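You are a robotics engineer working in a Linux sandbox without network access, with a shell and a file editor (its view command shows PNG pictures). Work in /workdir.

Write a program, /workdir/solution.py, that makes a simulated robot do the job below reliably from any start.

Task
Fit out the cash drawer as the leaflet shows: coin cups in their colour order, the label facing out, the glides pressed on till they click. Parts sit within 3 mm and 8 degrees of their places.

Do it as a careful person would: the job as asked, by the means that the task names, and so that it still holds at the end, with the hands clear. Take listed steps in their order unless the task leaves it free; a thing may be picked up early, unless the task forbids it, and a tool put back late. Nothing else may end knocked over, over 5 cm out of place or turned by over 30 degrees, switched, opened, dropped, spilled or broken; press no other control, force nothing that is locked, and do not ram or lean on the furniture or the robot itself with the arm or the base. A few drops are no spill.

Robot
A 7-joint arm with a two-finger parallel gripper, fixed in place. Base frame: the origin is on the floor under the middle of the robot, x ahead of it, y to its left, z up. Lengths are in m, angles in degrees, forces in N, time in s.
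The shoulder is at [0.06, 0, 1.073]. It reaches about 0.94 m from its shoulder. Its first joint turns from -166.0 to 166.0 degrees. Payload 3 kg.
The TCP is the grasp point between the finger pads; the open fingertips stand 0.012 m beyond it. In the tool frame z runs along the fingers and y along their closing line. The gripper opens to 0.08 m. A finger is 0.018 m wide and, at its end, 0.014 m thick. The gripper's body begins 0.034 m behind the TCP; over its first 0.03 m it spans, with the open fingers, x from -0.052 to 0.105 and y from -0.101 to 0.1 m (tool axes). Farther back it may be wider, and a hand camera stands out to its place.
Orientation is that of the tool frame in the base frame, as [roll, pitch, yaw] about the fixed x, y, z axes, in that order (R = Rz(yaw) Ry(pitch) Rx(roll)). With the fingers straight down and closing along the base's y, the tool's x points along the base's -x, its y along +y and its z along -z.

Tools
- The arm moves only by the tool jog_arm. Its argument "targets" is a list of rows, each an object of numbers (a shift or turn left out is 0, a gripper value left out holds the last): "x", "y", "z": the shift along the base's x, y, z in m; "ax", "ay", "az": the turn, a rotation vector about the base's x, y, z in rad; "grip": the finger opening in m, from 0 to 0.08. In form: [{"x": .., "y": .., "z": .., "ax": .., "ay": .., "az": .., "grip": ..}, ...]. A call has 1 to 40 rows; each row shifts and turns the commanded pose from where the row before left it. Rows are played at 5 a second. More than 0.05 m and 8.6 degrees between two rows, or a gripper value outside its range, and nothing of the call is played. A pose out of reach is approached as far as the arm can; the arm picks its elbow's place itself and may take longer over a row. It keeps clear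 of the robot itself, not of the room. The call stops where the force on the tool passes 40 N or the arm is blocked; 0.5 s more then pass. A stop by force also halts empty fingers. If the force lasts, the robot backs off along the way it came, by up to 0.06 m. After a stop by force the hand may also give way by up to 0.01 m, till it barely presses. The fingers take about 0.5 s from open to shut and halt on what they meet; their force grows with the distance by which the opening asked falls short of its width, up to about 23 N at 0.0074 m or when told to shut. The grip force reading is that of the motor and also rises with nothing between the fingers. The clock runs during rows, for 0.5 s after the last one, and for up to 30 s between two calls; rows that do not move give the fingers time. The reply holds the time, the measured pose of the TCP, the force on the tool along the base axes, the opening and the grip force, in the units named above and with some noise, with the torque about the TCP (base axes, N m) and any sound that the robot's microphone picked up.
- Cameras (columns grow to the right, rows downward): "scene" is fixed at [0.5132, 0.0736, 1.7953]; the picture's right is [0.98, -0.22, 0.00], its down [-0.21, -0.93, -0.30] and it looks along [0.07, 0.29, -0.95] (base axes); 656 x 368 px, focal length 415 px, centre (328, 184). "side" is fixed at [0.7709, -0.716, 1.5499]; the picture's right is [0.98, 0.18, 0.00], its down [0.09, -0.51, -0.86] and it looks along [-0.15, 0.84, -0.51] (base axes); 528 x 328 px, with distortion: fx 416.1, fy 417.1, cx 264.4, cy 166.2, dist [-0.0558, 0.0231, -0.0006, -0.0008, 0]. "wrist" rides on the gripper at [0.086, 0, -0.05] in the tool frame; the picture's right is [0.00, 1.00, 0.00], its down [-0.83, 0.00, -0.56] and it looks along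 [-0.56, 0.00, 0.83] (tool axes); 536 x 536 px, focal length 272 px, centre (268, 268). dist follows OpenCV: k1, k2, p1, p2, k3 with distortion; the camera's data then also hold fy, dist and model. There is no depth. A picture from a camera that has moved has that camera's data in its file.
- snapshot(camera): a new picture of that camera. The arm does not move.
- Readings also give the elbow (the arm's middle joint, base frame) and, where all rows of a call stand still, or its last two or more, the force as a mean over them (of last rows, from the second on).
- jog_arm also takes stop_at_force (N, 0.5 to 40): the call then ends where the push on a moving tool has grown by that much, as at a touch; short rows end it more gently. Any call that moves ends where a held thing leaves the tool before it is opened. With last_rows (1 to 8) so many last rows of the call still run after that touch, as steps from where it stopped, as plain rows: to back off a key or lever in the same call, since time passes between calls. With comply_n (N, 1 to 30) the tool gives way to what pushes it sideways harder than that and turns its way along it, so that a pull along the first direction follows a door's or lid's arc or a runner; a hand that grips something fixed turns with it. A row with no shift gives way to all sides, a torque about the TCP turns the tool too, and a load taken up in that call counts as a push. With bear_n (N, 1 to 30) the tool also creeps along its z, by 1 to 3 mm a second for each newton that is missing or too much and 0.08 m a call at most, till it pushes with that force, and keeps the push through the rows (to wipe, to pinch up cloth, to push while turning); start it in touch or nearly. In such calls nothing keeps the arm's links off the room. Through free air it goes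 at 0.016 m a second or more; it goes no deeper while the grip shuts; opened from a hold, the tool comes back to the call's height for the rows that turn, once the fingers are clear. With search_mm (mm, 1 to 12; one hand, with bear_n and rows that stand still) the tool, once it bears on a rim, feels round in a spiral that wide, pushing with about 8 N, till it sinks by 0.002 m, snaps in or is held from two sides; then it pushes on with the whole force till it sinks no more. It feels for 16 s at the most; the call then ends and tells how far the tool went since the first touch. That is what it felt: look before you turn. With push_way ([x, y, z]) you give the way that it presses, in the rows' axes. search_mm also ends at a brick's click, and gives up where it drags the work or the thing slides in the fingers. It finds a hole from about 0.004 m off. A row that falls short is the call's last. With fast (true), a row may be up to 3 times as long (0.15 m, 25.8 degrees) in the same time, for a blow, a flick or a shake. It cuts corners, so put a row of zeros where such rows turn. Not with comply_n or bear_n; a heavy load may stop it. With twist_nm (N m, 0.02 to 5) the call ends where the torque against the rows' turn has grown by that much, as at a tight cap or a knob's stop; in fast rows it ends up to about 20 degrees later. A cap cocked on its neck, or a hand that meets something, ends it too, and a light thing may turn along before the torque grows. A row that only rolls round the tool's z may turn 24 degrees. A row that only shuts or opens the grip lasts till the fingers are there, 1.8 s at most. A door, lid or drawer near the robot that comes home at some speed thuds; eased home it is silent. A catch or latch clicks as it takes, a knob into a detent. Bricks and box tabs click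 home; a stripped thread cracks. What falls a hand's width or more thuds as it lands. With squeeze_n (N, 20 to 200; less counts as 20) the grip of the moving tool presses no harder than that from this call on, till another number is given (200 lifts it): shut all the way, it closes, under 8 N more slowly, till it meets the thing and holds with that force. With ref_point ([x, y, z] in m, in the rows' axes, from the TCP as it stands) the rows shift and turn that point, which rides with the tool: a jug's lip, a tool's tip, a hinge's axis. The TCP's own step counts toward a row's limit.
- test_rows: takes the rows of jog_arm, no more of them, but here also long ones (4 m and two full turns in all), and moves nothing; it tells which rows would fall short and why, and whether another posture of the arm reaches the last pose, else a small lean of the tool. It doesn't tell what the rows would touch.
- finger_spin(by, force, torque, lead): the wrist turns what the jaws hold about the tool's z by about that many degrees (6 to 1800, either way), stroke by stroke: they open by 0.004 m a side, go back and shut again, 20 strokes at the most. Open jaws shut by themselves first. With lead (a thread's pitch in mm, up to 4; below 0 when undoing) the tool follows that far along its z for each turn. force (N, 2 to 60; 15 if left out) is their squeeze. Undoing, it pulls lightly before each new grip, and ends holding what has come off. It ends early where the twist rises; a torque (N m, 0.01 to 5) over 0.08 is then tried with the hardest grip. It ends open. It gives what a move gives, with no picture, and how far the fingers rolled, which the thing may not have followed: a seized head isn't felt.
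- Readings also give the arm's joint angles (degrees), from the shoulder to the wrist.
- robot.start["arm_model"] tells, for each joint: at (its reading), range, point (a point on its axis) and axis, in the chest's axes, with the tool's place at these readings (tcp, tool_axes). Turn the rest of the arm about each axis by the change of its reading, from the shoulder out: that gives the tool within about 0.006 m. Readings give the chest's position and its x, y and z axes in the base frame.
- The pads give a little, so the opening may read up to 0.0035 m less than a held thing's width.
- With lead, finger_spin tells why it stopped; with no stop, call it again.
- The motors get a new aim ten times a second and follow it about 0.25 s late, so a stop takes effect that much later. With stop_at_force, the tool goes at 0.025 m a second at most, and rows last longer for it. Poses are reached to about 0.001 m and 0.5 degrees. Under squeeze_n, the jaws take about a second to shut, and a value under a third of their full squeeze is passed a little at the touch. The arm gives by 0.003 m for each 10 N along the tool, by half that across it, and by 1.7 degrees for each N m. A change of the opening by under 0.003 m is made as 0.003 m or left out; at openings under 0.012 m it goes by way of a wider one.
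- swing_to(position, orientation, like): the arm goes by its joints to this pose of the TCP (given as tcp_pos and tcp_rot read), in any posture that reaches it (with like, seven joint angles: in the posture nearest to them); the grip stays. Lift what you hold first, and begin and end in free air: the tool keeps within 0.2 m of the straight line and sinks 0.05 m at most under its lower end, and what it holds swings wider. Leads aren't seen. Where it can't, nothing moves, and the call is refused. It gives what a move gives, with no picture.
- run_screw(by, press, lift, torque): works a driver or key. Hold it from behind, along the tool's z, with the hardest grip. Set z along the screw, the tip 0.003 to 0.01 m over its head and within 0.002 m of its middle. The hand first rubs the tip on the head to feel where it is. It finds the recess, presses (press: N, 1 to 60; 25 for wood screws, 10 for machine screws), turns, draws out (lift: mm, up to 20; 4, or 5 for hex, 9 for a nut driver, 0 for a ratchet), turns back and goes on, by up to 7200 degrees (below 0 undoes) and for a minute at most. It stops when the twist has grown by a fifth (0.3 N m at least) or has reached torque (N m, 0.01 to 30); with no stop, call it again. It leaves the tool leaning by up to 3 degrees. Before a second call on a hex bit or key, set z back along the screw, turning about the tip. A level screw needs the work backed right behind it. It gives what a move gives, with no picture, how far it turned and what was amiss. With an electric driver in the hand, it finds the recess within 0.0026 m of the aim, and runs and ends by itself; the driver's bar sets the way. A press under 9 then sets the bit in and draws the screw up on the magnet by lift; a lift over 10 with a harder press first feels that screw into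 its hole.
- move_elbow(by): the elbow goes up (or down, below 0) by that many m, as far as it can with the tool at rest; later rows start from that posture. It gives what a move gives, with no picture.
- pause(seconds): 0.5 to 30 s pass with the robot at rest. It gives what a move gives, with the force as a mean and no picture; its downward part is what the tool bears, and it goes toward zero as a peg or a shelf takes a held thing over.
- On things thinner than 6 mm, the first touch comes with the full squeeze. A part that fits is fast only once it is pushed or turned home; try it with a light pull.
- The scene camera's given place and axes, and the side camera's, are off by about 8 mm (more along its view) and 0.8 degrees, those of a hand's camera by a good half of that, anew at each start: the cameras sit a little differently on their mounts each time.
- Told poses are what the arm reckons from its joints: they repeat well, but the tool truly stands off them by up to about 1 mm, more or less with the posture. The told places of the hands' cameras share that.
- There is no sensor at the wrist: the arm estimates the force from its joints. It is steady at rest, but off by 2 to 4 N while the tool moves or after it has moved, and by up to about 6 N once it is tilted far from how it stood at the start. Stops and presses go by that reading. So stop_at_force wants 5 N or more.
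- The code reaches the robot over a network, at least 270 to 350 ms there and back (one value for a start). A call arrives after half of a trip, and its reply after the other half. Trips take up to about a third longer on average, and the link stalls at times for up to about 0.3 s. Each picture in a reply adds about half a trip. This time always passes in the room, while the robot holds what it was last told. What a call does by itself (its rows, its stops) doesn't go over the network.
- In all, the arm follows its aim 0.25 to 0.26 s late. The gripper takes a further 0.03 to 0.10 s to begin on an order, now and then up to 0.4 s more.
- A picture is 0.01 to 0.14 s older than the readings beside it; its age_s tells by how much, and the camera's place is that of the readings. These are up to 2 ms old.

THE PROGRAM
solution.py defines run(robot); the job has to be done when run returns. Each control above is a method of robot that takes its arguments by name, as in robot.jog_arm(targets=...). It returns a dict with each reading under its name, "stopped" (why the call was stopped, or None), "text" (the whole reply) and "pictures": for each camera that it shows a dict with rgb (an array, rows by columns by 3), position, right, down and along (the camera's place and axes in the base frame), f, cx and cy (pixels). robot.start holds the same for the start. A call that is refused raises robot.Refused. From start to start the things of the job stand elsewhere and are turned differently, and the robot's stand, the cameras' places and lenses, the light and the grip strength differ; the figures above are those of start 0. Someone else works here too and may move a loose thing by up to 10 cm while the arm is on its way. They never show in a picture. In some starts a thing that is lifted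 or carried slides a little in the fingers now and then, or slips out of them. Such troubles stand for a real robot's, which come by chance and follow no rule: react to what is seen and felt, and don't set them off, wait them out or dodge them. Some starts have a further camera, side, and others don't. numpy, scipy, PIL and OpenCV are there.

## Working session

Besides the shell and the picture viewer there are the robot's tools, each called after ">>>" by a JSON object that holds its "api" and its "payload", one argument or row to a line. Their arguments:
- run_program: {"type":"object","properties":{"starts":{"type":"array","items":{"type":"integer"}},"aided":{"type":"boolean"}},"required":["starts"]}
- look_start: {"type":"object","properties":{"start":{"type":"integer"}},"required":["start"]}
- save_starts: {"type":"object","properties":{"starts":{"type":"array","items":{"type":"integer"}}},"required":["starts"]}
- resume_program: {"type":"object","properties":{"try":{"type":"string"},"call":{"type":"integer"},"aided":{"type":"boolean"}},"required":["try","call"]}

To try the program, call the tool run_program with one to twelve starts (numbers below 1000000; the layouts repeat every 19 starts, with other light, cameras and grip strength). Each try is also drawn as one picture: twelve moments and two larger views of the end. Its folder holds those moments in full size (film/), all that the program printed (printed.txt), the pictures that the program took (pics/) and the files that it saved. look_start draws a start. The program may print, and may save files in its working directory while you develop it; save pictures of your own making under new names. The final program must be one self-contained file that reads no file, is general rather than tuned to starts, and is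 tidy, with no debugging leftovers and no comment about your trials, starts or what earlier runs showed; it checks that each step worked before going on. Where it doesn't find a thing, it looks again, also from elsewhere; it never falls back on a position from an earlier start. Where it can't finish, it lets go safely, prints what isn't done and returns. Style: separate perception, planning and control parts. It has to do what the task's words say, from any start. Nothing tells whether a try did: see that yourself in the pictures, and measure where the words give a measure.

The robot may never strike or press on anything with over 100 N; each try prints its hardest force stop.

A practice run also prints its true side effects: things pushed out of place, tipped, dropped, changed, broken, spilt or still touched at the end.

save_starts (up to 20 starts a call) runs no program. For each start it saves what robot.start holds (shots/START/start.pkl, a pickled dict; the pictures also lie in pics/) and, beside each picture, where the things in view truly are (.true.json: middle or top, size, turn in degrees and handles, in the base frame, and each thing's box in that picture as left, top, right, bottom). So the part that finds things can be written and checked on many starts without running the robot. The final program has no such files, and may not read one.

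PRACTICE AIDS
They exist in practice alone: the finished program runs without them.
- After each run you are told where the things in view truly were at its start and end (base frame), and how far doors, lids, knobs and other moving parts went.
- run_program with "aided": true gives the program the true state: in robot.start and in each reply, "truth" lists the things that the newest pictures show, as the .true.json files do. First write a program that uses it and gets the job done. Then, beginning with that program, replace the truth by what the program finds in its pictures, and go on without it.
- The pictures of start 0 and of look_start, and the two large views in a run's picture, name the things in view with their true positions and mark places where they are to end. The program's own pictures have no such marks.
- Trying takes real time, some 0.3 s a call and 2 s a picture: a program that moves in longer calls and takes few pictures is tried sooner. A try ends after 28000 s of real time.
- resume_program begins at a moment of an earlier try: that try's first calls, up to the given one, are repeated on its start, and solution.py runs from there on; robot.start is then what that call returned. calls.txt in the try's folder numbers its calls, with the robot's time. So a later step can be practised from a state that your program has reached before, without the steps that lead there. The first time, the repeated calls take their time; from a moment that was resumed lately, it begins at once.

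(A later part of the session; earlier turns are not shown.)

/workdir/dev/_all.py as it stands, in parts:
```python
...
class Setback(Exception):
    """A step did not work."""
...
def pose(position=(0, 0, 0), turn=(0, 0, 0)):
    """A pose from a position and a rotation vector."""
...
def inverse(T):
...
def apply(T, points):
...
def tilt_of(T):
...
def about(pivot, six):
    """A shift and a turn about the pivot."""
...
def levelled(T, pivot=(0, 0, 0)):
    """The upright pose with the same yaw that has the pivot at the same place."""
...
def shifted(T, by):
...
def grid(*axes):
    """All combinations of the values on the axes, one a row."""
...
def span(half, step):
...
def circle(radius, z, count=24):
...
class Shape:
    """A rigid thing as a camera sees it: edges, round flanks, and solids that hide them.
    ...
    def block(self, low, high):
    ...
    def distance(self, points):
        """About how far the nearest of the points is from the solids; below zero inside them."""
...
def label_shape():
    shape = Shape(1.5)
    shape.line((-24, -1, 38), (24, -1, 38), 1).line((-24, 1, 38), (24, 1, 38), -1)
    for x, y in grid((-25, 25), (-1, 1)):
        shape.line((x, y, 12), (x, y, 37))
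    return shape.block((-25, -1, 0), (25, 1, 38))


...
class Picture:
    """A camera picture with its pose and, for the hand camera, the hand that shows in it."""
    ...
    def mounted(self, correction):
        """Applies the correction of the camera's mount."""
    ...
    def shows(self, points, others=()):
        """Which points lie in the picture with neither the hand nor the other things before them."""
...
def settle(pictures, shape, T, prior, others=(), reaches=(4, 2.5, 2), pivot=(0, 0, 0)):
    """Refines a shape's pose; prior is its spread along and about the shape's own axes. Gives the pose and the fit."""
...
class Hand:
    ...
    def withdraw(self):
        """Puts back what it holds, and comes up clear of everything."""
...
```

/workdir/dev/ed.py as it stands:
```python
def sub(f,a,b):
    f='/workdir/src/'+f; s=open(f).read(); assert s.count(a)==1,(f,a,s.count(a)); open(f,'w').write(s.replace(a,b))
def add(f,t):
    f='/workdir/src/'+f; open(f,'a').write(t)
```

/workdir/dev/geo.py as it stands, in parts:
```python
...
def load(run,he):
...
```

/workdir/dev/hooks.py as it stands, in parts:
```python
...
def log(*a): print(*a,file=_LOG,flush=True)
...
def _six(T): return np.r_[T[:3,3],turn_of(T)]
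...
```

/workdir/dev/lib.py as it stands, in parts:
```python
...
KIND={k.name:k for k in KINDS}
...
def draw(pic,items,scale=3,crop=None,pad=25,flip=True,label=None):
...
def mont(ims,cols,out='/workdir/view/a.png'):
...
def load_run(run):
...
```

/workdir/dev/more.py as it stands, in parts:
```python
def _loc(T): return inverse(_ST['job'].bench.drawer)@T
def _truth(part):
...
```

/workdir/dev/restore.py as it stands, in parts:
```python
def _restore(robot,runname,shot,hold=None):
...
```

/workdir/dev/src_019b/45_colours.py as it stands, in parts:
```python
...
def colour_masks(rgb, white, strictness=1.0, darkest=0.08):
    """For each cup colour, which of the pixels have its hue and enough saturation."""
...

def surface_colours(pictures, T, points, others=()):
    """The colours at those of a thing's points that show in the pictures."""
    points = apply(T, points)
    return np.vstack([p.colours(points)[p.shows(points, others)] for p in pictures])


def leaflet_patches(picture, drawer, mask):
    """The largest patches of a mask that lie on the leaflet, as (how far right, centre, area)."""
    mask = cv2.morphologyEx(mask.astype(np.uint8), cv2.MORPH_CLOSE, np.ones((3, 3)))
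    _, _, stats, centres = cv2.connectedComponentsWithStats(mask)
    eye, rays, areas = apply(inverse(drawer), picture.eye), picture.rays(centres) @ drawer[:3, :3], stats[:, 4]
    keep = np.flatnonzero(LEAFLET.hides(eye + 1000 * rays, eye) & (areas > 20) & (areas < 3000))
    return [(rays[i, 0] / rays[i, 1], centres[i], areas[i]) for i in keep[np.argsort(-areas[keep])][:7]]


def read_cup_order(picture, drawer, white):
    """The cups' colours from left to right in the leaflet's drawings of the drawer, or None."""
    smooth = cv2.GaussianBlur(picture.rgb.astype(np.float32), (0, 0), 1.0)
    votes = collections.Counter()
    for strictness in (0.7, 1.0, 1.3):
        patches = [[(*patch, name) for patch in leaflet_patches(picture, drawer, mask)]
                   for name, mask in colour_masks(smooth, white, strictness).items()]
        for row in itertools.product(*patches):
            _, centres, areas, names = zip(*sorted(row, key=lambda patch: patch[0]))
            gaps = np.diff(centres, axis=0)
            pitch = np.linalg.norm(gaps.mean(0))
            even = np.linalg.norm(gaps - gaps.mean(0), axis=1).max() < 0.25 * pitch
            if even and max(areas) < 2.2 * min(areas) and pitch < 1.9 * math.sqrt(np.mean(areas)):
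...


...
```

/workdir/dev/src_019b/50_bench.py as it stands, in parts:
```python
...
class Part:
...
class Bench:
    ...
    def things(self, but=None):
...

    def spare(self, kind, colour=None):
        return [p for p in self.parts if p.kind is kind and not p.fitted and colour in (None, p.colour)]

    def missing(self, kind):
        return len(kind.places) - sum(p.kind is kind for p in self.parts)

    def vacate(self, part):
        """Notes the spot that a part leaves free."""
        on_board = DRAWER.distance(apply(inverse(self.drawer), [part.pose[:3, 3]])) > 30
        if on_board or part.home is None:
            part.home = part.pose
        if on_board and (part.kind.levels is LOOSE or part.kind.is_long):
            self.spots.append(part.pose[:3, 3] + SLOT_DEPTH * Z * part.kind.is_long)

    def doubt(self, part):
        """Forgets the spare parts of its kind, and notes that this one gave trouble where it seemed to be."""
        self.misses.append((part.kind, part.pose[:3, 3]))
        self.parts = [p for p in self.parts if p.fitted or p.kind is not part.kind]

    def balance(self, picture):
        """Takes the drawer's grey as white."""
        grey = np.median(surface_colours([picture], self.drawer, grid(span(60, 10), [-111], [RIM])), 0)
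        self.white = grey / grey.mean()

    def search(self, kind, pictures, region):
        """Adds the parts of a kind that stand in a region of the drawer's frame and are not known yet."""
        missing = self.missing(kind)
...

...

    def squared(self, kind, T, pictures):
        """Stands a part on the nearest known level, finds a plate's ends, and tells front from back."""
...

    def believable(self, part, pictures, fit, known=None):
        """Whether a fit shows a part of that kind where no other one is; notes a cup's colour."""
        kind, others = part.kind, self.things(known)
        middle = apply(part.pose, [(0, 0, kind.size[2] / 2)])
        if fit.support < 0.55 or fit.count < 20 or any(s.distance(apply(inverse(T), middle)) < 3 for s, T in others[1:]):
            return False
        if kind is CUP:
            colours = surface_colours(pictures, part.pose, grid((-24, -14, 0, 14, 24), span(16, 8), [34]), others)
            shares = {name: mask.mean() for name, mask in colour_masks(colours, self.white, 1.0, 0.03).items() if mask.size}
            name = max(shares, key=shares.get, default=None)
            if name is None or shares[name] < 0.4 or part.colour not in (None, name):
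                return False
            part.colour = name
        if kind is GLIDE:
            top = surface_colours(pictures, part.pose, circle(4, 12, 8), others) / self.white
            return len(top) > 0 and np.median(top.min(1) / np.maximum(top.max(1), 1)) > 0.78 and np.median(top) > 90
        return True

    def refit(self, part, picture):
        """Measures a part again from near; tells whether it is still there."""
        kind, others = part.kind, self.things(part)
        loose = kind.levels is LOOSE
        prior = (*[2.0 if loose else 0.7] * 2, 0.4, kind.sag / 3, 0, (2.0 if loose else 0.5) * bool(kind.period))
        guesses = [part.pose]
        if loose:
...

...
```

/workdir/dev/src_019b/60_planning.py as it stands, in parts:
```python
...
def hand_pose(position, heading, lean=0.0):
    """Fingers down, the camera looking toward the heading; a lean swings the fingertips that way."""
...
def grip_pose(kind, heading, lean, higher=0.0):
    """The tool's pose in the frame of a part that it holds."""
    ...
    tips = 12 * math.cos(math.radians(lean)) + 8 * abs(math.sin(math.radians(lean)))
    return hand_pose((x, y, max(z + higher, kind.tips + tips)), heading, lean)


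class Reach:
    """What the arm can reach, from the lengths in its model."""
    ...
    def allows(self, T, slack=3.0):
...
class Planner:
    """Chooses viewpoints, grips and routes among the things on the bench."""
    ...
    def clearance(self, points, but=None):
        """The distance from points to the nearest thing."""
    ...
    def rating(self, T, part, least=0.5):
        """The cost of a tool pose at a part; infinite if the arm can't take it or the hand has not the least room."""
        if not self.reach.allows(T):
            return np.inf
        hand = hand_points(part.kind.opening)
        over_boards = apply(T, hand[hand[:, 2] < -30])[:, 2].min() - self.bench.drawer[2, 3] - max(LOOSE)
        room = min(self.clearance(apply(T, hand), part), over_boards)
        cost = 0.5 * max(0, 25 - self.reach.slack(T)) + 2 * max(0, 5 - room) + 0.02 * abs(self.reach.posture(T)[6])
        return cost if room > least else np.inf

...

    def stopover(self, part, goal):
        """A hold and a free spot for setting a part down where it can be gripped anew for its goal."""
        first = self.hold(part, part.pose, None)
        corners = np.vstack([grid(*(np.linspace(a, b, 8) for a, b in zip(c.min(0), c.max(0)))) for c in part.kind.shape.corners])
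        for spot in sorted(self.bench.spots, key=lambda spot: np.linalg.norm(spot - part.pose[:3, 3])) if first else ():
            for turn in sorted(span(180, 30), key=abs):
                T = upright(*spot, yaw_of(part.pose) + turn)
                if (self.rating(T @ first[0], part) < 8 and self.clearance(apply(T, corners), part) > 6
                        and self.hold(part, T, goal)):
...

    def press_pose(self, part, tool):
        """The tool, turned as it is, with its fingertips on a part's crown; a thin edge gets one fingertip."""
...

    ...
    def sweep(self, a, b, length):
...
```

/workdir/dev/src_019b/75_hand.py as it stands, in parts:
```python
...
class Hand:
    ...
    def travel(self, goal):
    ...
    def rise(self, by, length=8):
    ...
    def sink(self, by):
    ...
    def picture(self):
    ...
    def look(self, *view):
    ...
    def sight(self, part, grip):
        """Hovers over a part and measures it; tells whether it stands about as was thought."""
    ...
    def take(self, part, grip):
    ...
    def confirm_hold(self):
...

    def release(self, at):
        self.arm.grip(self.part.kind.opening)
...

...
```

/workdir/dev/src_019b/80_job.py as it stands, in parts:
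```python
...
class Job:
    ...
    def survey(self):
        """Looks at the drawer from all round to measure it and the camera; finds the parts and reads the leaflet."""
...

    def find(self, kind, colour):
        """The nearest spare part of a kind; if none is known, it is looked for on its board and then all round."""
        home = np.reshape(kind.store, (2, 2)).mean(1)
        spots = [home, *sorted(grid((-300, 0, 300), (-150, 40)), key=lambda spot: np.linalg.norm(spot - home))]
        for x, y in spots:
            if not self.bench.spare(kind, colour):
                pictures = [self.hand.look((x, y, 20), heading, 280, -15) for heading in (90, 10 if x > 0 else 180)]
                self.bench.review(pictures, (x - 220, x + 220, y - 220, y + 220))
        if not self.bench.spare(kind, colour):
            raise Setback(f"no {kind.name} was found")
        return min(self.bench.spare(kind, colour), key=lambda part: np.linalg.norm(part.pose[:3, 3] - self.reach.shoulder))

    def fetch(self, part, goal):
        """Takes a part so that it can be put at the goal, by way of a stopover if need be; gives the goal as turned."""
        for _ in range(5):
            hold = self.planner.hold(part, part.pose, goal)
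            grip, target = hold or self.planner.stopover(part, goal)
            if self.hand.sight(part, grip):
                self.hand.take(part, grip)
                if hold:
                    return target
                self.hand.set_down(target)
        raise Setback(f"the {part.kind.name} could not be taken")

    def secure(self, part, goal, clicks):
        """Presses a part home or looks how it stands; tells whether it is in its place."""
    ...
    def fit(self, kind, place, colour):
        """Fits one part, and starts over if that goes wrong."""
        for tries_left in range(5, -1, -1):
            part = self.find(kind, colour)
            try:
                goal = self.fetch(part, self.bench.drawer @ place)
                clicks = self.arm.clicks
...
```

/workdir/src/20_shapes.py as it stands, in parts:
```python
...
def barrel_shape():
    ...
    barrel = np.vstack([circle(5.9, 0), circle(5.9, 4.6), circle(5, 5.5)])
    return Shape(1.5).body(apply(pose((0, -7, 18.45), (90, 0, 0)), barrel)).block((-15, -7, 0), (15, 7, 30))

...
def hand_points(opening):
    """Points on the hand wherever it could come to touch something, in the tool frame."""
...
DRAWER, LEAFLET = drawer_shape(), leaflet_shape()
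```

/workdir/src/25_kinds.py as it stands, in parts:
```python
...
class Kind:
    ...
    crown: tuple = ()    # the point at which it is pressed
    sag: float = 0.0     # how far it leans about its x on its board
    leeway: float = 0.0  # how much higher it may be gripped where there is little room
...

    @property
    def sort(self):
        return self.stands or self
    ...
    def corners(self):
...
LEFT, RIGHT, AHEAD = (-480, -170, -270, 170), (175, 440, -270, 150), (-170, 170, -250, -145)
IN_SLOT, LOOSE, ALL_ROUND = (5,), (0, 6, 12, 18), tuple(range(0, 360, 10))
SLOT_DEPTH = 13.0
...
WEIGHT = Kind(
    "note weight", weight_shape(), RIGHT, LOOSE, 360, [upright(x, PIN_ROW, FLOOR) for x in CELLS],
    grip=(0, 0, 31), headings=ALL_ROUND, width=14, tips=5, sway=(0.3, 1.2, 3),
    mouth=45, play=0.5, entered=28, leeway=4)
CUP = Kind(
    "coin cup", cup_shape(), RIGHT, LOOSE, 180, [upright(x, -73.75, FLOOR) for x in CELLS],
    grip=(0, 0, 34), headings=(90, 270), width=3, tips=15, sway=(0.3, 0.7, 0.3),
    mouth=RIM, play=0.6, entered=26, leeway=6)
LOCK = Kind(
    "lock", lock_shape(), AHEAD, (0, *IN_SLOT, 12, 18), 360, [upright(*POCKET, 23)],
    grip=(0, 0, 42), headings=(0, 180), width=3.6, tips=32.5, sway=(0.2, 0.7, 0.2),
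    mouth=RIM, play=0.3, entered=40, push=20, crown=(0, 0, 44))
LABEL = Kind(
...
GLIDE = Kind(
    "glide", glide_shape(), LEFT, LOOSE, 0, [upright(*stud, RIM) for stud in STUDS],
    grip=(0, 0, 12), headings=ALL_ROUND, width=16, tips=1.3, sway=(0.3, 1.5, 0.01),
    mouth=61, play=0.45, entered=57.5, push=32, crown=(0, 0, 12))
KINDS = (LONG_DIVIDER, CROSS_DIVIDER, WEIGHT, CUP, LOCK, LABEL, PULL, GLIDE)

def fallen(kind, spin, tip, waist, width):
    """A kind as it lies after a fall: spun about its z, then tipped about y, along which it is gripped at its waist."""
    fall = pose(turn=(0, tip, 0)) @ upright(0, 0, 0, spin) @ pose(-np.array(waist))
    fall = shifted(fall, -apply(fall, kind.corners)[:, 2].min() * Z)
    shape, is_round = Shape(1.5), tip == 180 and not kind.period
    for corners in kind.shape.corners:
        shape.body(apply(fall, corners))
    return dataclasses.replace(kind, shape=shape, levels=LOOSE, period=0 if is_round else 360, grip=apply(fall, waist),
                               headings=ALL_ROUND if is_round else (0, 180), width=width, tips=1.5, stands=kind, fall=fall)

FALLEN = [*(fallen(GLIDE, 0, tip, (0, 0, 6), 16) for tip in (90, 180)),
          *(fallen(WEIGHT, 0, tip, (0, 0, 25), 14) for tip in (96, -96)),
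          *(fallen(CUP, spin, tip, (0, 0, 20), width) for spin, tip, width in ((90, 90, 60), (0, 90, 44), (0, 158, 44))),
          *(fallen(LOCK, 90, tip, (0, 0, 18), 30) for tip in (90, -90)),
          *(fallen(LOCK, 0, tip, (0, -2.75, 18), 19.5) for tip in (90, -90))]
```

```bash
cd /workdir/dev && python - <<'E'
from ed import *
sub('20_shapes.py','''    return Shape(1.5).body(apply(pose((0, -7, 18.45), (90, 0, 0)), barrel)).block((-15, -7, 0), (15, 7, 30))''',
'''    return Shape(1.5).block((-15, -7, 0), (15, 7, 30)).body(apply(pose((0, -7, 18.45), (90, 0, 0)), barrel))''')
sub('25_kinds.py','((90, 90, 60), (0, 90, 44), (0, 158, 44))','((90, 90, 60), (0, 90, 44))')
sub('25_kinds.py','(CUP, spin, tip, (0, 0, 20), width) for spin, tip, width in ((90, 90, 60), (0, 90, 44))','(CUP, spin, 90, (0, 0, 20), width) for spin, width in ((90, 60), (0, 44))')
sub('25_kinds.py','''    sag: float = 0.0 ''','''    paints: tuple = ()   # the colours that its main body may have
    sag: float = 0.0 ''')
sub('25_kinds.py','entered=28, leeway=4)','entered=28, paints=("brass",), leeway=4)')
sub('25_kinds.py','entered=26, leeway=6)','entered=26, paints=("red", "yellow", "green", "blue"), leeway=6)')
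sub('25_kinds.py','entered=40, push=20, crown=(0, 0, 44))','entered=40, push=20, crown=(0, 0, 44), paints=("brass",))')
sub('25_kinds.py','push=32, crown=(0, 0, 12))','push=32, crown=(0, 0, 12), paints=("white",))')
s=open('/workdir/src/45_colours.py').read()
a=s.index('HUES ='); b=s.index('def surface_colours')
s=s[:a]+'''# For each colour: its range of hue, its range of saturation, and its least brightness.
PAINTS = {"red": (335, 378, 0.35, 1, 0.03), "yellow": (38, 70, 0.38, 1, 0.03), "green": (80, 170, 0.22, 1, 0.03),
          "blue": (195, 255, 0.28, 1, 0.03), "brass": (33, 52, 0.48, 1, 0.1), "white": (0, 361, 0, 0.22, 0.35)}


def painted(rgb, name, strictness=1.0):
    """Which of the white-balanced pixels have a colour."""
    hsv = cv2.cvtColor((rgb / 255).astype(np.float32).reshape(-1, 1, 3), cv2.COLOR_RGB2HSV).reshape(rgb.shape)
    (low, high, least, most, darkest), (hue, saturation, value) = PAINTS[name], np.moveaxis(hsv, -1, 0)
    return ((hue - low) % 360 < high - low) & (saturation >= least * strictness) & (saturation <= most) & (value > darkest)


'''+s[b:]
a=s.index('def leaflet_patches')
s=s[:a]+'''def paint_of(pictures, kind, T, others, white):
    """Which of its kind's colours a part's main body shows at this pose, or None."""
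    body = kind.shape.corners[0]
    core = body.mean(0) + grid(*[span(0.3, 0.15)] * 3) * np.ptp(body, axis=0)
    colours = surface_colours(pictures, T, core, others) / white
    share, name = max((painted(colours, name).mean(), name) for name in kind.paints) if len(colours) else (0, None)
    return name if share > 0.3 else None


def shows_bore(pictures, T, others):
    """Whether a glide at this pose has its dark bore on top."""
    middle, rim = (surface_colours(pictures, T, circle(radius, 12, 8), others) for radius in (1, 5))
    return min(len(middle), len(rim)) > 0 and np.median(middle) < 0.75 * np.median(rim)


'''+s[a:]
s=s.replace('''    smooth = cv2.GaussianBlur(picture.rgb.astype(np.float32), (0, 0), 1.0)
''','''    smooth = cv2.GaussianBlur(picture.rgb.astype(np.float32), (0, 0), 1.0) / white
''').replace('''        patches = [[(*patch, name) for patch in leaflet_patches(picture, drawer, mask)]
                   for name, mask in colour_masks(smooth, white, strictness).items()]
''','''        masks = {name: painted(smooth, name, strictness) & (smooth.max(2) > 20) for name in CUP.paints}
        patches = [[(*patch, name) for patch in leaflet_patches(picture, drawer, mask)] for name, mask in masks.items()]
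''')
open('/workdir/src/45_colours.py','w').write(s)

s=open('/workdir/src/50_bench.py').read()
a=s.index('    def spare('); b=s.index('    def balance(')
s=s[:a]+'''    def spare(self, kind, colour=None):
        return [p for p in self.parts if p.kind.sort is kind and not p.fitted and colour in (None, p.colour)]

    def missing(self, kind):
        return len(kind.places) - sum(p.kind.sort is kind for p in self.parts)

    def in_drawer(self, part):
        return (abs(apply(inverse(self.drawer), part.pose[:3, 3])[:2]) < (165, 135)).all()

    def vacate(self, part):
        """Notes the spot that a part leaves free."""
        kind = part.kind
        if part.home is None or not self.in_drawer(part):
            part.home = part.pose
        if not self.in_drawer(part) and not kind.stands and (kind.levels is LOOSE or kind.is_long):
            self.spots.append(part.pose[:3, 3] + SLOT_DEPTH * Z * kind.is_long)

    def doubt(self, part):
        """Forgets the spare parts of its kind, and notes that this one gave trouble where it seemed to be."""
        self.misses.append((part.kind, part.pose[:3, 3]))
        self.parts = [p for p in self.parts if p.fitted or p.kind.sort is not part.kind.sort]

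    def troubles(self, part):
        return sum(kind is part.kind and np.linalg.norm(at - part.pose[:3, 3]) < 8 for kind, at in self.misses)

'''+s[b:]
a=s.index('    def search('); b=s.index('    def squared(')
s=s[:a]+'''    def candidates(self, kind, pictures, region, askew):
        """(merit, part, fit) for what looks most like a kind in a region; if askew, a part may lean on something."""
        yaws = np.arange(0, 180 if kind.is_plate else kind.period or 1, 1.0 if kind.is_long else 6.0 if kind.stands else 4.0)
        apart, turn, others = (200, 10) if kind.is_long else (14, 14), 4 * bool(kind.period), self.things()
        for evidence, T in sweep(pictures, kind.shape, self.drawer, region, kind.levels, yaws, 2.0, 1.3,
                                 self.missing(kind.sort) + 4, others, apart):
            guess = T @ about(kind.grip, (0, 0, 0, kind.sag, 0, 0))
            T, fit = settle(pictures, kind.shape, guess, (3, 3, 3, kind.sag / 3, 0, turn), others, pivot=kind.grip)
            merit = fit.support + 0.3 * evidence - 0.03 * bool(kind.stands)
            if askew and kind.is_loose and fit.support < 0.8:
                leaning = settle(pictures, kind.shape, guess, (4, 4, 5, 10, 10, turn), others, (6, 6, 4, 4, 2.5, 2), kind.grip)
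                T, fit = leaning if leaning[1].support > max(0.75, fit.support + 0.1) else (T, fit)
            part = Part(kind, self.squared(kind, T, pictures))
            if evidence > 0.12 * len(pictures) and self.troubles(part) < 3:
                yield merit - 0.05 * self.troubles(part), part, fit

    def search(self, kind, pictures, region, askew=False):
        """Adds the parts of a kind that are in a region of the drawer's frame and not known yet; if askew, also fallen ones."""
        looks = [kind] + [other for other in FALLEN if askew and other.stands is kind] if self.missing(kind) else []
        found = [candidate for look in looks for candidate in self.candidates(look, pictures, region, askew)]
        for _, part, fit in sorted(found, key=lambda candidate: -candidate[0]):
            if self.missing(kind) and self.believable(part, pictures, fit):
                self.parts.append(part)

    def review(self, pictures, region):
        """Forgets the spare parts that the pictures should show and don't, and looks for all that are missing."""
        for part in [p for p in self.parts if not p.fitted and p.kind.levels is LOOSE]:
            others = self.things(part)
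            if all(picture.shows(apply(part.pose, part.kind.corners), others).mean() > 0.7 for picture in pictures):
                _, fit = settle(pictures, part.kind.shape, part.pose, (1, 1, 0.5, 0, 0, 1), others)
                if not self.believable(part, pictures, fit, part):
                    self.parts.remove(part)
        for kind in KINDS:
            self.search(kind, pictures, region, askew=True)

'''+s[b:]
a=s.index('    def believable('); b=s.index('    def refit(')
s=s[:a]+'''    def believable(self, part, pictures, fit, known=None):
        """Whether a fit shows a part of that kind where nothing else is; notes its colour."""
        kind, others = part.kind, self.things(known)
        middle = apply(part.pose, [(0, 0, kind.size[2] / 2)])
        if fit.support < (0.68 if kind.stands or kind is GLIDE else 0.55) or fit.count < 20:
            return False
        if any(shape.distance(apply(inverse(T), middle)) < 3 for shape, T in [(LEAFLET, self.drawer), *others[1:]]):
            return False
        if kind.sort is GLIDE and not kind.period and shows_bore(pictures, part.pose, others) != bool(kind.stands):
            return False
        colour = paint_of(pictures, kind, part.pose, others, self.white) if kind.paints else None
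        if kind.paints and (colour is None or part.colour not in (None, colour)):
            return False
        part.colour = colour
        return True

'''+s[b:]
s=s.replace('''        loose = kind.levels is LOOSE
        prior = (*[2.0 if loose else 0.7] * 2, 0.4, kind.sag / 3, 0, (2.0 if loose else 0.5) * bool(kind.period))
''','''        loose = kind.is_loose
        prior = (*[2.0 if loose else 0.7] * 2, 0.4, kind.sag / 3, 0, (2.0 if loose else 0.5) * bool(kind.period))
        if kind.stands or loose and tilt_of(part.pose) > 4:
            prior = np.add(prior, (0, 0, 1, 3, 3, 0))
''')
open('/workdir/src/50_bench.py','w').write(s)

sub('60_planning.py','''    def press_pose(''','''    def righting(self, part):
        """A grip on a fallen part, and a pose of the tool in which it stands on a free spot as upright as can be."""
        kind, ways = part.kind, []
        start, fingers = levelled(part.pose, kind.grip), hand_points(kind.width)
        for heading in kind.headings[::1 if kind.period else 3]:
            grips = [grip_pose(kind, heading, lean) for lean in span(48, 4)]
            grips = [grip for grip in grips if self.rating(start @ grip, part, 1.0) < 16]
            for grip, lean in itertools.product(grips[:1] + grips[-1:], span(48, 4)):
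                ways.append((tilt_of(hand_pose((0, 0, 0), 0, lean) @ inverse(grip) @ kind.fall), grip, lean))
        for _, grip, lean in sorted(ways, key=lambda way: way[0]):
            body = apply(inverse(grip), kind.samples)
            for spot, heading in itertools.product(self.free_spots(part), range(0, 360, 30)):
                T = hand_pose(spot, heading, lean)
                T = shifted(T, (spot - apply(T @ inverse(grip), kind.fall[:3, 3])) * (1, 1, 0))
                T = shifted(T, (spot[2] - apply(T, np.vstack([body, fingers[fingers[:, 2] > -30]]))[:, 2].min()) * Z)
                if self.rating(T, part, 2.0) < 8 and self.clearance(apply(T, body), part) > 12:
                    return grip, T
        raise Setback(f"the fallen {kind.name} can't be gripped where it lies")

    def press_pose(''')
sub('60_planning.py','''        corners = np.vstack([grid(*(np.linspace(a, b, 8) for a, b in zip(c.min(0), c.max(0)))) for c in part.kind.shape.corners])
        for spot in sorted(self.bench.spots, key=lambda spot: np.linalg.norm(spot - part.pose[:3, 3])) if first else ():
''','''        for spot in self.free_spots(part) if first else ():
''')
sub('60_planning.py','self.clearance(apply(T, corners), part) > 6','self.clearance(apply(T, part.kind.samples), part) > 6')
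sub('60_planning.py','''    def stopover(''','''    def free_spots(self, part):
        """The spots that parts have left, the nearest to a part first."""
        return sorted(self.bench.spots, key=lambda spot: np.linalg.norm(spot - part.pose[:3, 3]))

    def stopover(''')
sub('60_planning.py','''        if not self.reach.allows(T):
            return np.inf
        hand = hand_points(part.kind.opening)
        over_boards = apply(T, hand[hand[:, 2] < -30])[:, 2].min() - self.bench.drawer[2, 3] - max(LOOSE)
''','''        hand = hand_points(part.kind.opening)
        over_boards = apply(T, hand[hand[:, 2] < -30])[:, 2].min() - self.bench.drawer[2, 3] - max(LOOSE)
        if over_boards < least or not self.reach.allows(T):
            return np.inf
''')
sub('25_kinds.py','''    @property
    def size(self)''','''    @functools.cached_property
    def samples(self):
        """Its corners, and points between them."""
        return np.vstack([np.linspace(a, a[np.linalg.norm(a[:, None] - a, axis=2).argmax(1)], 8).reshape(-1, 3)
                          for a in self.shape.corners])

    @property
    def size(self)''')
sub('75_hand.py','''    def release(self, at):''','''    def stand_up(self, tool):
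        """Turns a fallen part about upright with this pose of the tool, lowers it till it touches and lets go."""
        self.travel(shifted(tool, 20 * Z))
        self.confirm_hold()
        if not self.sink(22):
            self.rise(2)
        self.release(self.arm.tool @ self.held)

    def release(self, at):''')
s=open('/workdir/src/80_job.py').read()
a=s.index('    def find(self'); b=s.index('    def fetch(')
s=s[:a]+'''    def find(self, kind, colour):
        """A spare part of a kind; if none is known, it is looked for under the hand, on its board and then all round."""
        bench = self.bench
        here, home = apply(inverse(bench.drawer), self.arm.tool[:3, 3])[:2], np.reshape(kind.store, (2, 2)).mean(1)
        for x, y in [here, home, *sorted(grid((-300, 0, 300), (-150, 40)), key=lambda spot: np.linalg.norm(spot - here))]:
            with contextlib.suppress(Setback):
                if not bench.spare(kind, colour):
                    pictures = [self.hand.look((x, y, 20), heading, 280, -15) for heading in (90, 10 if x > 0 else 180)]
                    bench.review(pictures, (x - 220, min(x + 220, RIGHT[1]), max(y - 220, RIGHT[2]), y + 220))
        if not bench.spare(kind, colour):
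            raise Setback(f"no {kind.name} was found")
        return min(bench.spare(kind, colour), key=lambda part: (bench.troubles(part), not bench.in_drawer(part),
                                                                np.linalg.norm(part.pose[:3, 3] - self.reach.shoulder)))

    def right(self, part):
        """Stands a fallen part up on a free spot, where it has to be found anew."""
        for _ in range(3):
            grip, tool = self.planner.righting(part)
            if self.hand.sight(part, grip):
                self.hand.take(part, grip)
                self.hand.stand_up(tool)
                break
        self.bench.doubt(part)

'''+s[b:]
s=s.replace('''        for tries_left in range(5, -1, -1):
            part = self.find(kind, colour)
            try:
''','''        for tries_left in range(9, -1, -1):
            part = self.find(kind, colour)
            try:
                if part.kind.stands:
                    self.right(part)
                    continue
''')
open('/workdir/src/80_job.py','w').write(s)
E
cat > q7.py <<'E'
from reg import *
import time
for run in sys.argv[1:]:
    b,pics,L=survey(run); R,P=load_run(run); P=P[-6:]
    d=[d for d in R['shots'] if d.get('parts')][0]
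    b.parts=[Part(KIND[n],T) for n,T,f in d['parts'] if 'div' in n or n in('pull','label')]
    D=inverse(b.drawer); t0=time.time()
    for (x,y),pp in zip(((300,-60),(0,40),(-325,-50)),(P[:2],P[2:4],P[4:])):
        b.review(pp,(x - 220, min(x + 220, RIGHT[1]), max(y - 220, RIGHT[2]), y + 220))
    print(run,round(time.time()-t0))
    pl=Planner(Reach(R['start']),b)
    b.spots=[T[:3,3]+13*Z*('div' in n) for n,T,f in d['parts'] if n in('note weight','coin cup','glide')]
    for p in b.parts[6:]:
        c=p.kind.corners; s=''; t0=time.time()
        if p.kind.stands:
            try:
                g,T=pl.righting(p); s=f'pick {180-tilt_of(g):.0f} place {180-tilt_of(T):.0f} left {tilt_of(T@inverse(g)@p.kind.fall):.0f} at {apply(D,T[:3,3]).round()} {time.time()-t0:.1f}s'
            except Setback as e: s=f'NO {time.time()-t0:.1f}s'
        print('  ',p.kind.name,p.colour,FALLEN.index(p.kind)+1 if p.kind.stands else 0,apply(D@p.pose,(c.min(0)+c.max(0))/2).round(),round(tilt_of(p.pose)),s,flush=True)
    mont([draw(p,[(q.kind.shape,q.pose) for q in b.parts[6:]],1.2,crop=(0,110,536,536)) for p in P[::2]],3,f'/workdir/view/{run}.png')
E
python q7.py 020_start1 020_start2 > /tmp/a1 2>&1 & python q7.py 020_start3 > /tmp/a3 2>&1; wait; cat /tmp/a1 /tmp/a3
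```

```text
Still running in the background as job /tmp/bash_jobs.1000/b7ec28c1d2d0 (pid 10303).
```

```bash
cat /tmp/a1 /tmp/a3; top -bn1 | head -12
```

```text
020_start1 468
   note weight brass 0 [338.  53.  30.] 0 
   note weight brass 4 [302. -29.  27.] 0 NO 0.1s
   note weight brass 0 [337. -34.  30.] 0 
   coin cup yellow 0 [241. -46.  35.] 0 
   coin cup red 0 [97. 45. 29.] 0 
   coin cup blue 0 [ 173. -141.   28.] 13 
   note weight brass 4 [-26.  29.  21.] 6 NO 0.1s
   glide white 1 [ 50. -68.  14.] 0 NO 0.1s
   lock brass 10 [-430. -129.   15.] 0 pick 20 place 48 left 22 at [ 221. -183.   35.] 0.2s
   glide white 1 [-365. -228.    8.] 0 pick 36 place 28 left 26 at [-368. -122.   33.] 0.1s
020_start3 408
   note weight brass 0 [331.  34.  30.] 0 
   note weight brass 4 [ 416. -117.   27.] 0 pick 24 place 48 left 24 at [ 291. -101.   42.] 0.1s
   note weight brass 3 [364.  54.  29.] 6 NO 0.0s
   coin cup blue 0 [204. -90.  35.] 0 
   coin cup yellow 5 [225.  31.  34.] 0 pick 16 place 32 left 42 at [234.  -7.  40.] 0.2s
   coin cup green 0 [243.  86.  35.] 0 
   coin cup red 0 [105.  41.  29.] 0 
   note weight brass 0 [-24.  23.  24.] 0 
   glide white 1 [-46. -85.  14.] 0 NO 0.1s
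   lock brass 7 [-440.  -82.    6.] 0 pick 32 place 32 left 26 at [-374. -101.   39.] 0.2s
   glide white 1 [-288.   92.   23.] 0 NO 0.0s
top - 03:52:46 up  6:27,  0 users,  load average: 1.81, 2.29, 1.79
Tasks: 82 total, 2 running, 80 sleep, 0 d-sleep, 0 stopped, 0 zombie
%Cpu(s): 97.6 us,  2.4 sy,  0.0 ni,  0.0 id,  0.0 wa,  0.0 hi,  0.0 si,  0.0 st 
MiB Mem :   3984.7 total,   2962.7 free,    849.7 used,    398.2 buff/cache     
MiB Swap:      0.0 total,      0.0 free,      0.0 used.   3135.0 avail Mem 

  PID USER      PR  NI    VIRT    RES    SHR S  %CPU  %MEM     TIME+ COMMAND
10307 agent     20   0 1020404 570756  57940 R 195.7  14.0  11:33.50 python3.13
    1 root      10 -10   66360  14156   9956 S   0.0   0.3   1:27.02 process_a+
    2 root      20   0       0      0      0 S   0.0   0.0   0:00.00 kthreadd
    3 root      20   0       0      0      0 S   0.0   0.0   0:00.00 pool_work+
    4 root       0 -20       0      0      0 I   0.0   0.0   0:00.00 kworker/R+
```

```bash
cd /workdir/dev && kill -- -$(cat /tmp/bash_jobs.1000/b7ec28c1d2d0/pid); python - <<'E'
from ed import *
sub('60_planning.py','max(z + higher, kind.tips + tips))','max(z, kind.tips + tips) + higher)')
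sub('25_kinds.py','paints=("white",))','paints=("white",), leeway=3)')
sub('25_kinds.py','tips=1.5, stands=kind, fall=fall)','tips=1.5, leeway=3,\n                               stands=kind, fall=fall)')
sub('60_planning.py','''        for heading in kind.headings[::1 if kind.period else 3]:
            grips = [grip_pose(kind, heading, lean) for lean in span(48, 4)]
''','''        for heading, higher in itertools.product(kind.headings[::1 if kind.period else 3], (0, kind.leeway)):
            grips = [grip_pose(kind, heading, lean, higher) for lean in span(48, 4)]
''')
sub('60_planning.py','''                ways.append((tilt_of(hand_pose((0, 0, 0), 0, lean) @ inverse(grip) @ kind.fall), grip, lean))
''','''                ways.append((tilt_of(hand_pose((0, 0, 0), 0, lean) @ inverse(grip) @ kind.fall) + 3 * higher, grip, lean))
''')
E
cat > x_right.py <<'E'
def _run(robot):
    name={1:'020_start1',3:'020_start3',2:'020_start2'}
    for n in name.values():
        R=_pk.load(open(f'/workdir/runs/{n}/data.pkl','rb'))
        if np.linalg.norm(R['shots'][-1]['tool'][:3,3]-1000*np.array(robot.start['tcp_pos']))<3: break
    job=_restore(robot,n,-1); hand,arm,b=job.hand,job.arm,job.bench; log(n)
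    d=[d for d in R['shots'] if d.get('parts')][0]; K={k.name:k for k in KINDS}
    b.parts=[Part(K[n],T) for n,T,f in d['parts'] if 'div' in n or n in('pull','label')]
    b.spots=[T[:3,3] for n,T,f in d['parts'] if n in('note weight','coin cup','glide')]
    P=[Picture(d,d['tool'],d['opening']).mounted(b.mount) for d in R['shots'][-6:]]
    for (x,y),pp,kinds in zip(((300,-60),(0,40),(-325,-50)),(P[:2],P[2:4],P[4:]),((WEIGHT,CUP),(WEIGHT,GLIDE),(LOCK,GLIDE))):
        for k in kinds: b.search(k,pp,(x - 220, min(x + 220, RIGHT[1]), max(y - 220, RIGHT[2]), y + 220),True)
    for rnd in range(2):
      for part in [p for p in b.parts if p.kind.stands]:
        log('RIGHT',part.kind.name,FALLEN.index(part.kind),_six(_loc(part.pose)))
        try:
            for _ in range(3):
                grip,tool=job.planner.righting(part); log('PLAN',round(180-tilt_of(grip)),round(180-tilt_of(tool)),round(tilt_of(tool@inverse(grip)@part.kind.fall)),_loc(tool)[:3,3])
                if hand.sight(part,grip):
                    hand.take(part,grip); hand.picture(); hand.stand_up(tool); break
            b.parts.remove(part); x,y=_loc(arm.tool)[:2,3]
            pics=[hand.look((x,y,20),h,280,-15) for h in (90,10 if x>0 else 180)]
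            b.search(part.kind.sort,pics,(x-70,x+70,y-70,y+70),True); q=b.parts[-1]
            log('RESULT',q.kind.name,'fallen' if q.kind.stands else 'upright',_six(_loc(q.pose)),_truth(q))
        except Setback as e:
            log('ERR',e); hand.withdraw()
E
cd .. && dev/build.sh dev/restore.py dev/x_right.py; tail -2 runs/020_start3/calls.txt; tail -1 runs/020_start1/calls.txt
```

```text
1847 lines
206 420.7 s pause
207 421.0 s snapshot
204 445.0 s snapshot
```

>>> {"api": "resume_program", "payload": {
  "try": "020_start3",
  "call": 207,
  "aided": true
}}

```text
start 3: the program ran to its end; ended at 606 s after 70 calls; force stops 0; side effects: none; picture: runs/021_start3/film.png
truly, at the start (base frame, m): long divider middle [0.271, 0.585, 0.767], turned 45.0 degrees; cross divider middle [0.354, 0.499, 0.767], turned 45.0 degrees; cross divider middle [0.326, 0.527, 0.767], turned 45.0 degrees; cross divider middle [0.298, 0.555, 0.767], turned 45.0 degrees; yellow coin cup middle [0.697, 0.204, 0.775], turned -45.0 degrees; note weight middle [0.657, 0.055, 0.77], turned 42.0 degrees; red coin cup middle [0.58, 0.119, 0.775], turned 54.0 degrees; note weight middle [0.705, 0.083, 0.77], turned 49.0 degrees; green coin cup middle [0.748, 0.252, 0.775], turned -46.0 degrees; note weight middle [0.772, 0.139, 0.77], turned 41.0 degrees; blue coin cup middle [0.645, 0.162, 0.775], turned -54.0 degrees; note weight middle [0.802, 0.177, 0.77], turned 42.0 degrees; drawer lock middle [0.481, 0.17, 0.767], turned -45.0 degrees; drawer pull middle [0.401, 0.245, 0.759], turned -45.0 degrees; cash label middle [0.327, 0.327, 0.764], turned -45.0 degrees; drawer glide middle [0.172, 0.541, 0.764], turned -29.0 degrees
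truly, at the end (base frame, m): long divider middle [0.271, 0.585, 0.767], turned 45.0 degrees; cross divider middle [0.354, 0.499, 0.767], turned 45.0 degrees; cross divider middle [0.326, 0.527, 0.767], turned 45.0 degrees; cross divider middle [0.298, 0.555, 0.767], turned 45.0 degrees; yellow coin cup middle [0.699, 0.205, 0.775], turned -30.0 degrees; note weight middle [0.542, 0.42, 0.764], turned 15.0 degrees; red coin cup middle [0.645, 0.341, 0.769], turned 32.0 degrees; note weight middle [0.655, 0.088, 0.77], turned -56.0 degrees; green coin cup middle [0.776, 0.276, 0.775], turned -38.0 degrees; note weight middle [0.838, 0.168, 0.765], turned -86.0 degrees; blue coin cup middle [0.623, 0.179, 0.775], turned -116.0 degrees; note weight middle [0.802, 0.177, 0.77], turned 42.0 degrees; drawer lock middle [0.173, 0.641, 0.75], turned 36.0 degrees; drawer pull middle [0.401, 0.245, 0.759], turned -45.0 degrees; cash label middle [0.327, 0.327, 0.764], turned -45.0 degrees; drawer glide middle [0.594, 0.793, 0.748], turned -75.0 degrees
```

```bash
cd /workdir && grep -v "^\[.*pic\|^\[.*jog_arm" runs/021_start3/log.txt | cut -c1-200; grep -c stopped runs/021_start3/log.txt; grep "stopped\|heard" runs/021_start3/log.txt | cut -c1-220
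```

```text
020_start3
RIGHT note weight 3 [ 383.06 -118.94   12.     -0.      0.     81.33]
PLAN 24 48 24 [ 290.93 -100.79   41.88]
  refit note weight True [-1.04 -2.73 -2.83 -2.46  0.54  0.73] [(np.float64(0.73), 151), (np.float64(0.81), 166), (np.float64(0.61), 125)] est-true [-0.56 -1.02  1.54] tilt 97
  TAKEN note weight brass [ 385.6  -120.38    9.17   -2.42   -1.3    82.04] heading 82 lean 24 [0.86 0.   1.91 0.   0.76 0.  ]
RESULT note weight upright [ 297.   -100.49   12.      0.     -0.    -10.87] est-true [ 0.17 -0.8  -0.02] tilt 0
RIGHT note weight 2 [333.41  45.28  12.    -6.94  -1.81 116.62]
ERR the fallen note weight can't be gripped where it lies
RIGHT coin cup 4 [224.99  27.73  12.     0.    -0.    92.06]
PLAN 16 32 42 [234.37  -7.42  40.3 ]
  refit coin cup True [ 0.32  0.41  0.42  0.38 -0.65  0.02] [(np.float64(1.0), 191), (np.float64(1.0), 191), (np.float64(0.5), 94)] est-true [ 0.43 -0.27 -0.01] tilt 90
  TAKEN coin cup yellow [224.57  28.03  12.42   0.81  -0.2   92.08] heading 92 lean 16 [-0.39  0.    0.46  0.   -0.25  0.  ]
RESULT coin cup upright [238.78 -18.23  12.     0.    -0.    15.27] est-true [-0.27 -0.45 -0.52] tilt 0
RIGHT glide 0 [ -46.27  -84.55    6.      0.      0.   -172.02]
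ERR the fallen glide can't be gripped where it lies
RIGHT lock 6 [-435.92  -82.92   -3.38   -0.      0.    171.06]
PLAN 32 32 26 [-373.75 -100.81   38.74]
  refit lock True [ 0.8  -0.02 -1.35  0.81  0.18 -0.24] [(np.float64(0.83), 104), (np.float64(0.84), 105), (np.float64(0.62), 79)] est-true [ 0.5  -0.41 -5.46] tilt 90
  SETBACK in take the fingers met something over the lock
ERR the fingers met something over the lock
RIGHT glide 0 [-287.84   91.98   15.22    0.     -0.    120.8 ]
ERR the fallen glide can't be gripped where it lies
RIGHT note weight 2 [333.41  45.28  12.    -6.94  -1.81 116.62]
ERR the fallen note weight can't be gripped where it lies
RIGHT glide 0 [ -46.27  -84.55    6.      0.      0.   -172.02]
ERR the fallen glide can't be gripped where it lies
RIGHT lock 6 [-436.71  -82.77   -4.73   -0.18    1.22  170.82]
PLAN 32 32 26 [-373.75 -100.81   38.74]
  refit lock True [-0.07  0.14  0.01  0.16 -0.13  0.21] [(np.float64(0.86), 107), (np.float64(0.86), 108), (np.float64(0.41), 51)] est-true [ 0.57 -0.55 -5.44] tilt 90
  SETBACK in take the fingers met something over the lock
ERR the fingers met something over the lock
RIGHT glide 0 [-287.84   91.98   15.22    0.     -0.    120.8 ]
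ERR the fallen glide can't be gripped where it lies
cpu 181.81910984
3
[14] jog_arm 15 {'stop_at_force': 8.0} [ 290.97 -100.36   43.47] F [1.5, -2.0, 0.0] op 0.0134 stopped in row 15: the force on the tool changed by as much as was asked; the commanded pose now lies on the row's line, as fa
[57] jog_arm 5 {'stop_at_force': 8.0} [-436.5   -82.15   15.37] F [-0.6, 0.5, 4.1] op 0.0398 stopped in row 5: the force on the tool changed by as much as was asked; the commanded pose now lies on the row's line, as far 
[68] jog_arm 5 {'stop_at_force': 8.0} [-436.15  -82.22   15.37] F [0.1, 1.3, 2.2] op 0.04 stopped in row 5: the force on the tool changed by as much as was asked; the commanded pose now lies on the row's line, as far alo
```

```bash
cd /workdir/dev && python - <<'E'
from ed import *
sub('25_kinds.py','''def fallen(kind, spin, tip, waist, width):
''','''def fallen(kind, spin, tip, waist, width, headings=(0, 180)):
''')
sub('25_kinds.py','''    shape, is_round = Shape(1.5), tip == 180 and not kind.period
''','''    shape = Shape(1.5)
''')
s=open('/workdir/src/25_kinds.py').read(); a=s.index('    return dataclasses.replace(kind, shape')
s=s[:a]+'''    return dataclasses.replace(kind, shape=shape, levels=LOOSE, period=0 if tip == 180 else 360, grip=apply(fall, waist),
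                               headings=headings, width=width, tips=1.5, leeway=3, stands=kind, fall=fall)


FALLEN = [fallen(GLIDE, 0, 90, (0, 0, 6), 14.5, (0, 180, 90, 270)), fallen(GLIDE, 0, 180, (0, 0, 6), 16, ALL_ROUND[::3]),
          *(fallen(WEIGHT, 0, tip, (0, 0, 26), 14) for tip in (96, -96)),
          *(fallen(CUP, spin, 90, (0, 0, 22), width) for spin, width in ((90, 60), (0, 44))),
          *(fallen(LOCK, 90, tip, (0, 0, 22), 30) for tip in (90, -90)),
          *(fallen(LOCK, 0, tip, (0, -2.75, 21), 19.5) for tip in (90, -90))]
'''
open('/workdir/src/25_kinds.py','w').write(s)
sub('60_planning.py','kind.headings[::1 if kind.period else 3]','kind.headings')
sub('60_planning.py','grips[:1] + grips[-1:], span(48, 4))','grips[:1] + grips[-1:], span(52, 4))')
sub('50_bench.py','''        if fit.support < (0.68 if kind.stands or kind is GLIDE else 0.55) or fit.count < 20:
            return False
''','''        sunk = part.pose[2, 3] < self.drawer[2, 3] - 3
        if sunk or fit.support < (0.68 if kind.stands or kind is GLIDE else 0.55) or fit.count < 20:
            return False
''')
E
cd .. && dev/build.sh dev/restore.py dev/x_right.py
```

```text
1847 lines
```

>>> {"api": "resume_program", "payload": {
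  "try": "020_start1",
  "call": 204,
  "aided": true
}}

```text
start 1: the program ran to its end; ended at 703 s after 96 calls; force stops 0; side effects: cd glide1 on the floor; picture: runs/022_start1/film.png
truly, at the start (base frame, m): long divider middle [0.271, 0.655, 0.767], turned 45.0 degrees; cross divider middle [0.354, 0.569, 0.767], turned 45.0 degrees; cross divider middle [0.326, 0.598, 0.767], turned 45.0 degrees; cross divider middle [0.298, 0.626, 0.767], turned 45.0 degrees; yellow coin cup middle [0.697, 0.275, 0.775], turned -45.0 degrees; note weight middle [0.653, 0.12, 0.77], turned 50.0 degrees; red coin cup middle [0.576, 0.175, 0.775], turned -39.0 degrees; note weight middle [0.714, 0.15, 0.77], turned 38.0 degrees; green coin cup middle [0.752, 0.336, 0.775], turned -53.0 degrees; note weight middle [0.755, 0.195, 0.77], turned 48.0 degrees; blue coin cup middle [0.641, 0.212, 0.775], turned -46.0 degrees; note weight middle [0.819, 0.256, 0.77], turned 45.0 degrees; drawer lock middle [0.481, 0.241, 0.767], turned -45.0 degrees; drawer pull middle [0.401, 0.316, 0.759], turned -45.0 degrees; cash label middle [0.327, 0.398, 0.764], turned -45.0 degrees; drawer glide middle [0.202, 0.632, 0.764], turned -173.0 degrees
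truly, at the end (base frame, m): long divider middle [0.271, 0.655, 0.767], turned 45.0 degrees; cross divider middle [0.354, 0.569, 0.767], turned 45.0 degrees; cross divider middle [0.326, 0.598, 0.767], turned 45.0 degrees; cross divider middle [0.298, 0.626, 0.767], turned 45.0 degrees; yellow coin cup middle [0.681, 0.255, 0.775], turned -60.0 degrees; note weight middle [0.58, 0.148, 0.77], turned 4.0 degrees; red coin cup middle [0.643, 0.42, 0.769], turned -143.0 degrees; note weight middle [0.736, 0.224, 0.764], turned -64.0 degrees; green coin cup middle [0.931, 0.412, 0.763], turned -159.0 degrees; note weight middle [0.756, 0.195, 0.77], turned 46.0 degrees; blue coin cup middle [0.565, 0.238, 0.77], turned -11.0 degrees; note weight middle [0.819, 0.256, 0.77], turned 45.0 degrees; drawer lock middle [0.107, 0.624, 0.755], turned -106.0 degrees; drawer pull middle [0.401, 0.316, 0.759], turned -45.0 degrees; cash label middle [0.327, 0.398, 0.764], turned -45.0 degrees; drawer glide middle [0.124, 0.555, 0.748], turned -110.0 degrees
```

```bash
cd /workdir && grep -v "^\[.*pic\|^\[.*jog_arm" runs/022_start1/log.txt | sed 's/np.float64//g' | cut -c1-200; grep "stopped\|heard" runs/022_start1/log.txt | cut -c1-120
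```

```text
020_start1
RIGHT note weight 3 [ 324.06  -54.05   12.      0.      0.   -152.03]
ERR the fallen note weight can't be gripped where it lies
RIGHT note weight 3 [-57.92  18.37   6.    -0.     0.    93.85]
PLAN 8 52 36 [ 216.46 -184.27   44.35]
  refit note weight True [ 0.9  -0.55 -2.51 -3.25  0.97 -0.56] [((0.9), 186), ((0.9), 185), ((0.55), 112)] est-true [ 0.08 -0.72  1.76] tilt 97
  TAKEN note weight brass [-57.44  19.3    3.49  -3.28  -1.92  93.26] heading 93 lean 8 [0.14 0.   0.17 0.   1.06 0.  ]
RESULT note weight upright [ 221.41 -171.7    12.      0.     -0.     48.94] est-true [ 0.2  -0.19 -0.5 ] tilt 0
RIGHT glide 0 [ 50.14 -68.29   6.     0.     0.    -2.86]
PLAN 8 48 90 [-243.53 -200.49   32.72]
  refit glide True [ 1.9   0.3   0.75 -0.22 -6.14  1.63] [((0.94), 44), ((0.87), 41), ((0.45), 21)] est-true [415.73 159.17   5.76] tilt 86
  TAKEN glide white [ 52.05 -68.09   6.75  -0.37  -6.14  -1.23] heading -91 lean 8 [ 0.47  0.   -0.07 -0.   -0.42 -0.  ]
RESULT glide fallen [-239.59 -190.9    18.      0.      0.    -22.48] est-true [124.94  36.3   17.05] tilt 86
RIGHT lock 9 [-429.63 -128.      0.     -0.     -0.     47.03]
PLAN 20 52 18 [ 277.69 -164.87   36.77]
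  refit lock False [0. 0. 0. 0. 0. 0.] [((0.15), 26)] est-true [-4.98 61.67 -0.95] tilt 90
  SETBACK in sight the lock is not where it was
ERR the lock is not where it was
RIGHT glide 0 [-365.03 -227.55    0.     -0.     -0.   -160.7 ]
PLAN 36 28 26 [-368.01 -121.73   32.82]
  refit glide True [ 0.51  0.43 -0.71 -0.04 -2.13  1.75] [((0.85), 40), ((0.46), 22), ((0.4), 19)] est-true [-0.55 -0.83 -1.66] tilt 86
  SETBACK in take the fingers met something over the glide
ERR the fingers met something over the glide
RIGHT note weight 3 [ 324.06  -54.05   12.      0.      0.   -152.03]
ERR the fallen note weight can't be gripped where it lies
RIGHT lock 9 [-429.63 -128.      0.     -0.     -0.     47.03]
PLAN 20 52 18 [ 277.69 -164.87   36.77]
  refit lock False [0. 0. 0. 0. 0. 0.] [((0.13), 21)] est-true [-4.98 61.67 -0.95] tilt 90
  SETBACK in sight the lock is not where it was
ERR the lock is not where it was
RIGHT glide 0 [-365.37 -228.12   -0.71   -2.97   -0.45 -158.92]
PLAN 32 28 30 [-367.57 -121.29   32.82]
  refit glide True [-0.02 -0.06 -0.26 -0.   -0.14  0.98] [((0.85), 40), ((0.64), 30), ((0.6), 28)] est-true [-0.54 -0.76 -1.93] tilt 86
  SETBACK in take the fingers met something over the glide
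ERR the fingers met something over the glide
RIGHT glide 0 [-239.59 -190.9    18.      0.      0.    -22.48]
PLAN 28 48 14 [-248.88 -197.29   32.72]
  refit glide True [ 0.22  0.3  -0.95 -0.04 -0.86  1.84] [((0.94), 44), ((0.53), 26), ((0.59), 29)] est-true [125.16  36.54  16.1 ] tilt 86
  TAKEN glide white [-239.27 -190.7    17.05   -0.21   -0.84  -20.64] heading 159 lean 28 [ 0.63  0.    0.97  0.    0.76 -0.  ]
RESULT glide fallen [-253.86 -219.11    0.      0.      0.    -24.53] est-true [110.68   8.09  -0.95] tilt 86
cpu 160.110198075
[38] jog_arm 15 {'stop_at_force': 8.0} [-244.17 -200.81   33.45] F [-1.5, -3.4, 1.3] op 0.0116 stopped in row 15: the fo
[59] jog_arm 5 {'stop_at_force': 8.0} [-364.54 -227.62   33.95] F [-3.3, -0.9, 2.8] op 0.024 stopped in row 5: the force
[72] jog_arm 5 {'stop_at_force': 8.0} [-364.89 -227.97   33.95] F [-2.4, -0.7, 2.6] op 0.024 stopped in row 5: the force
[86] jog_arm 15 {'stop_at_force': 8.0} [-249.48 -198.33   33.75] F [-0.7, -1.9, 0.6] op 0.0144 stopped in row 15: the fo
```

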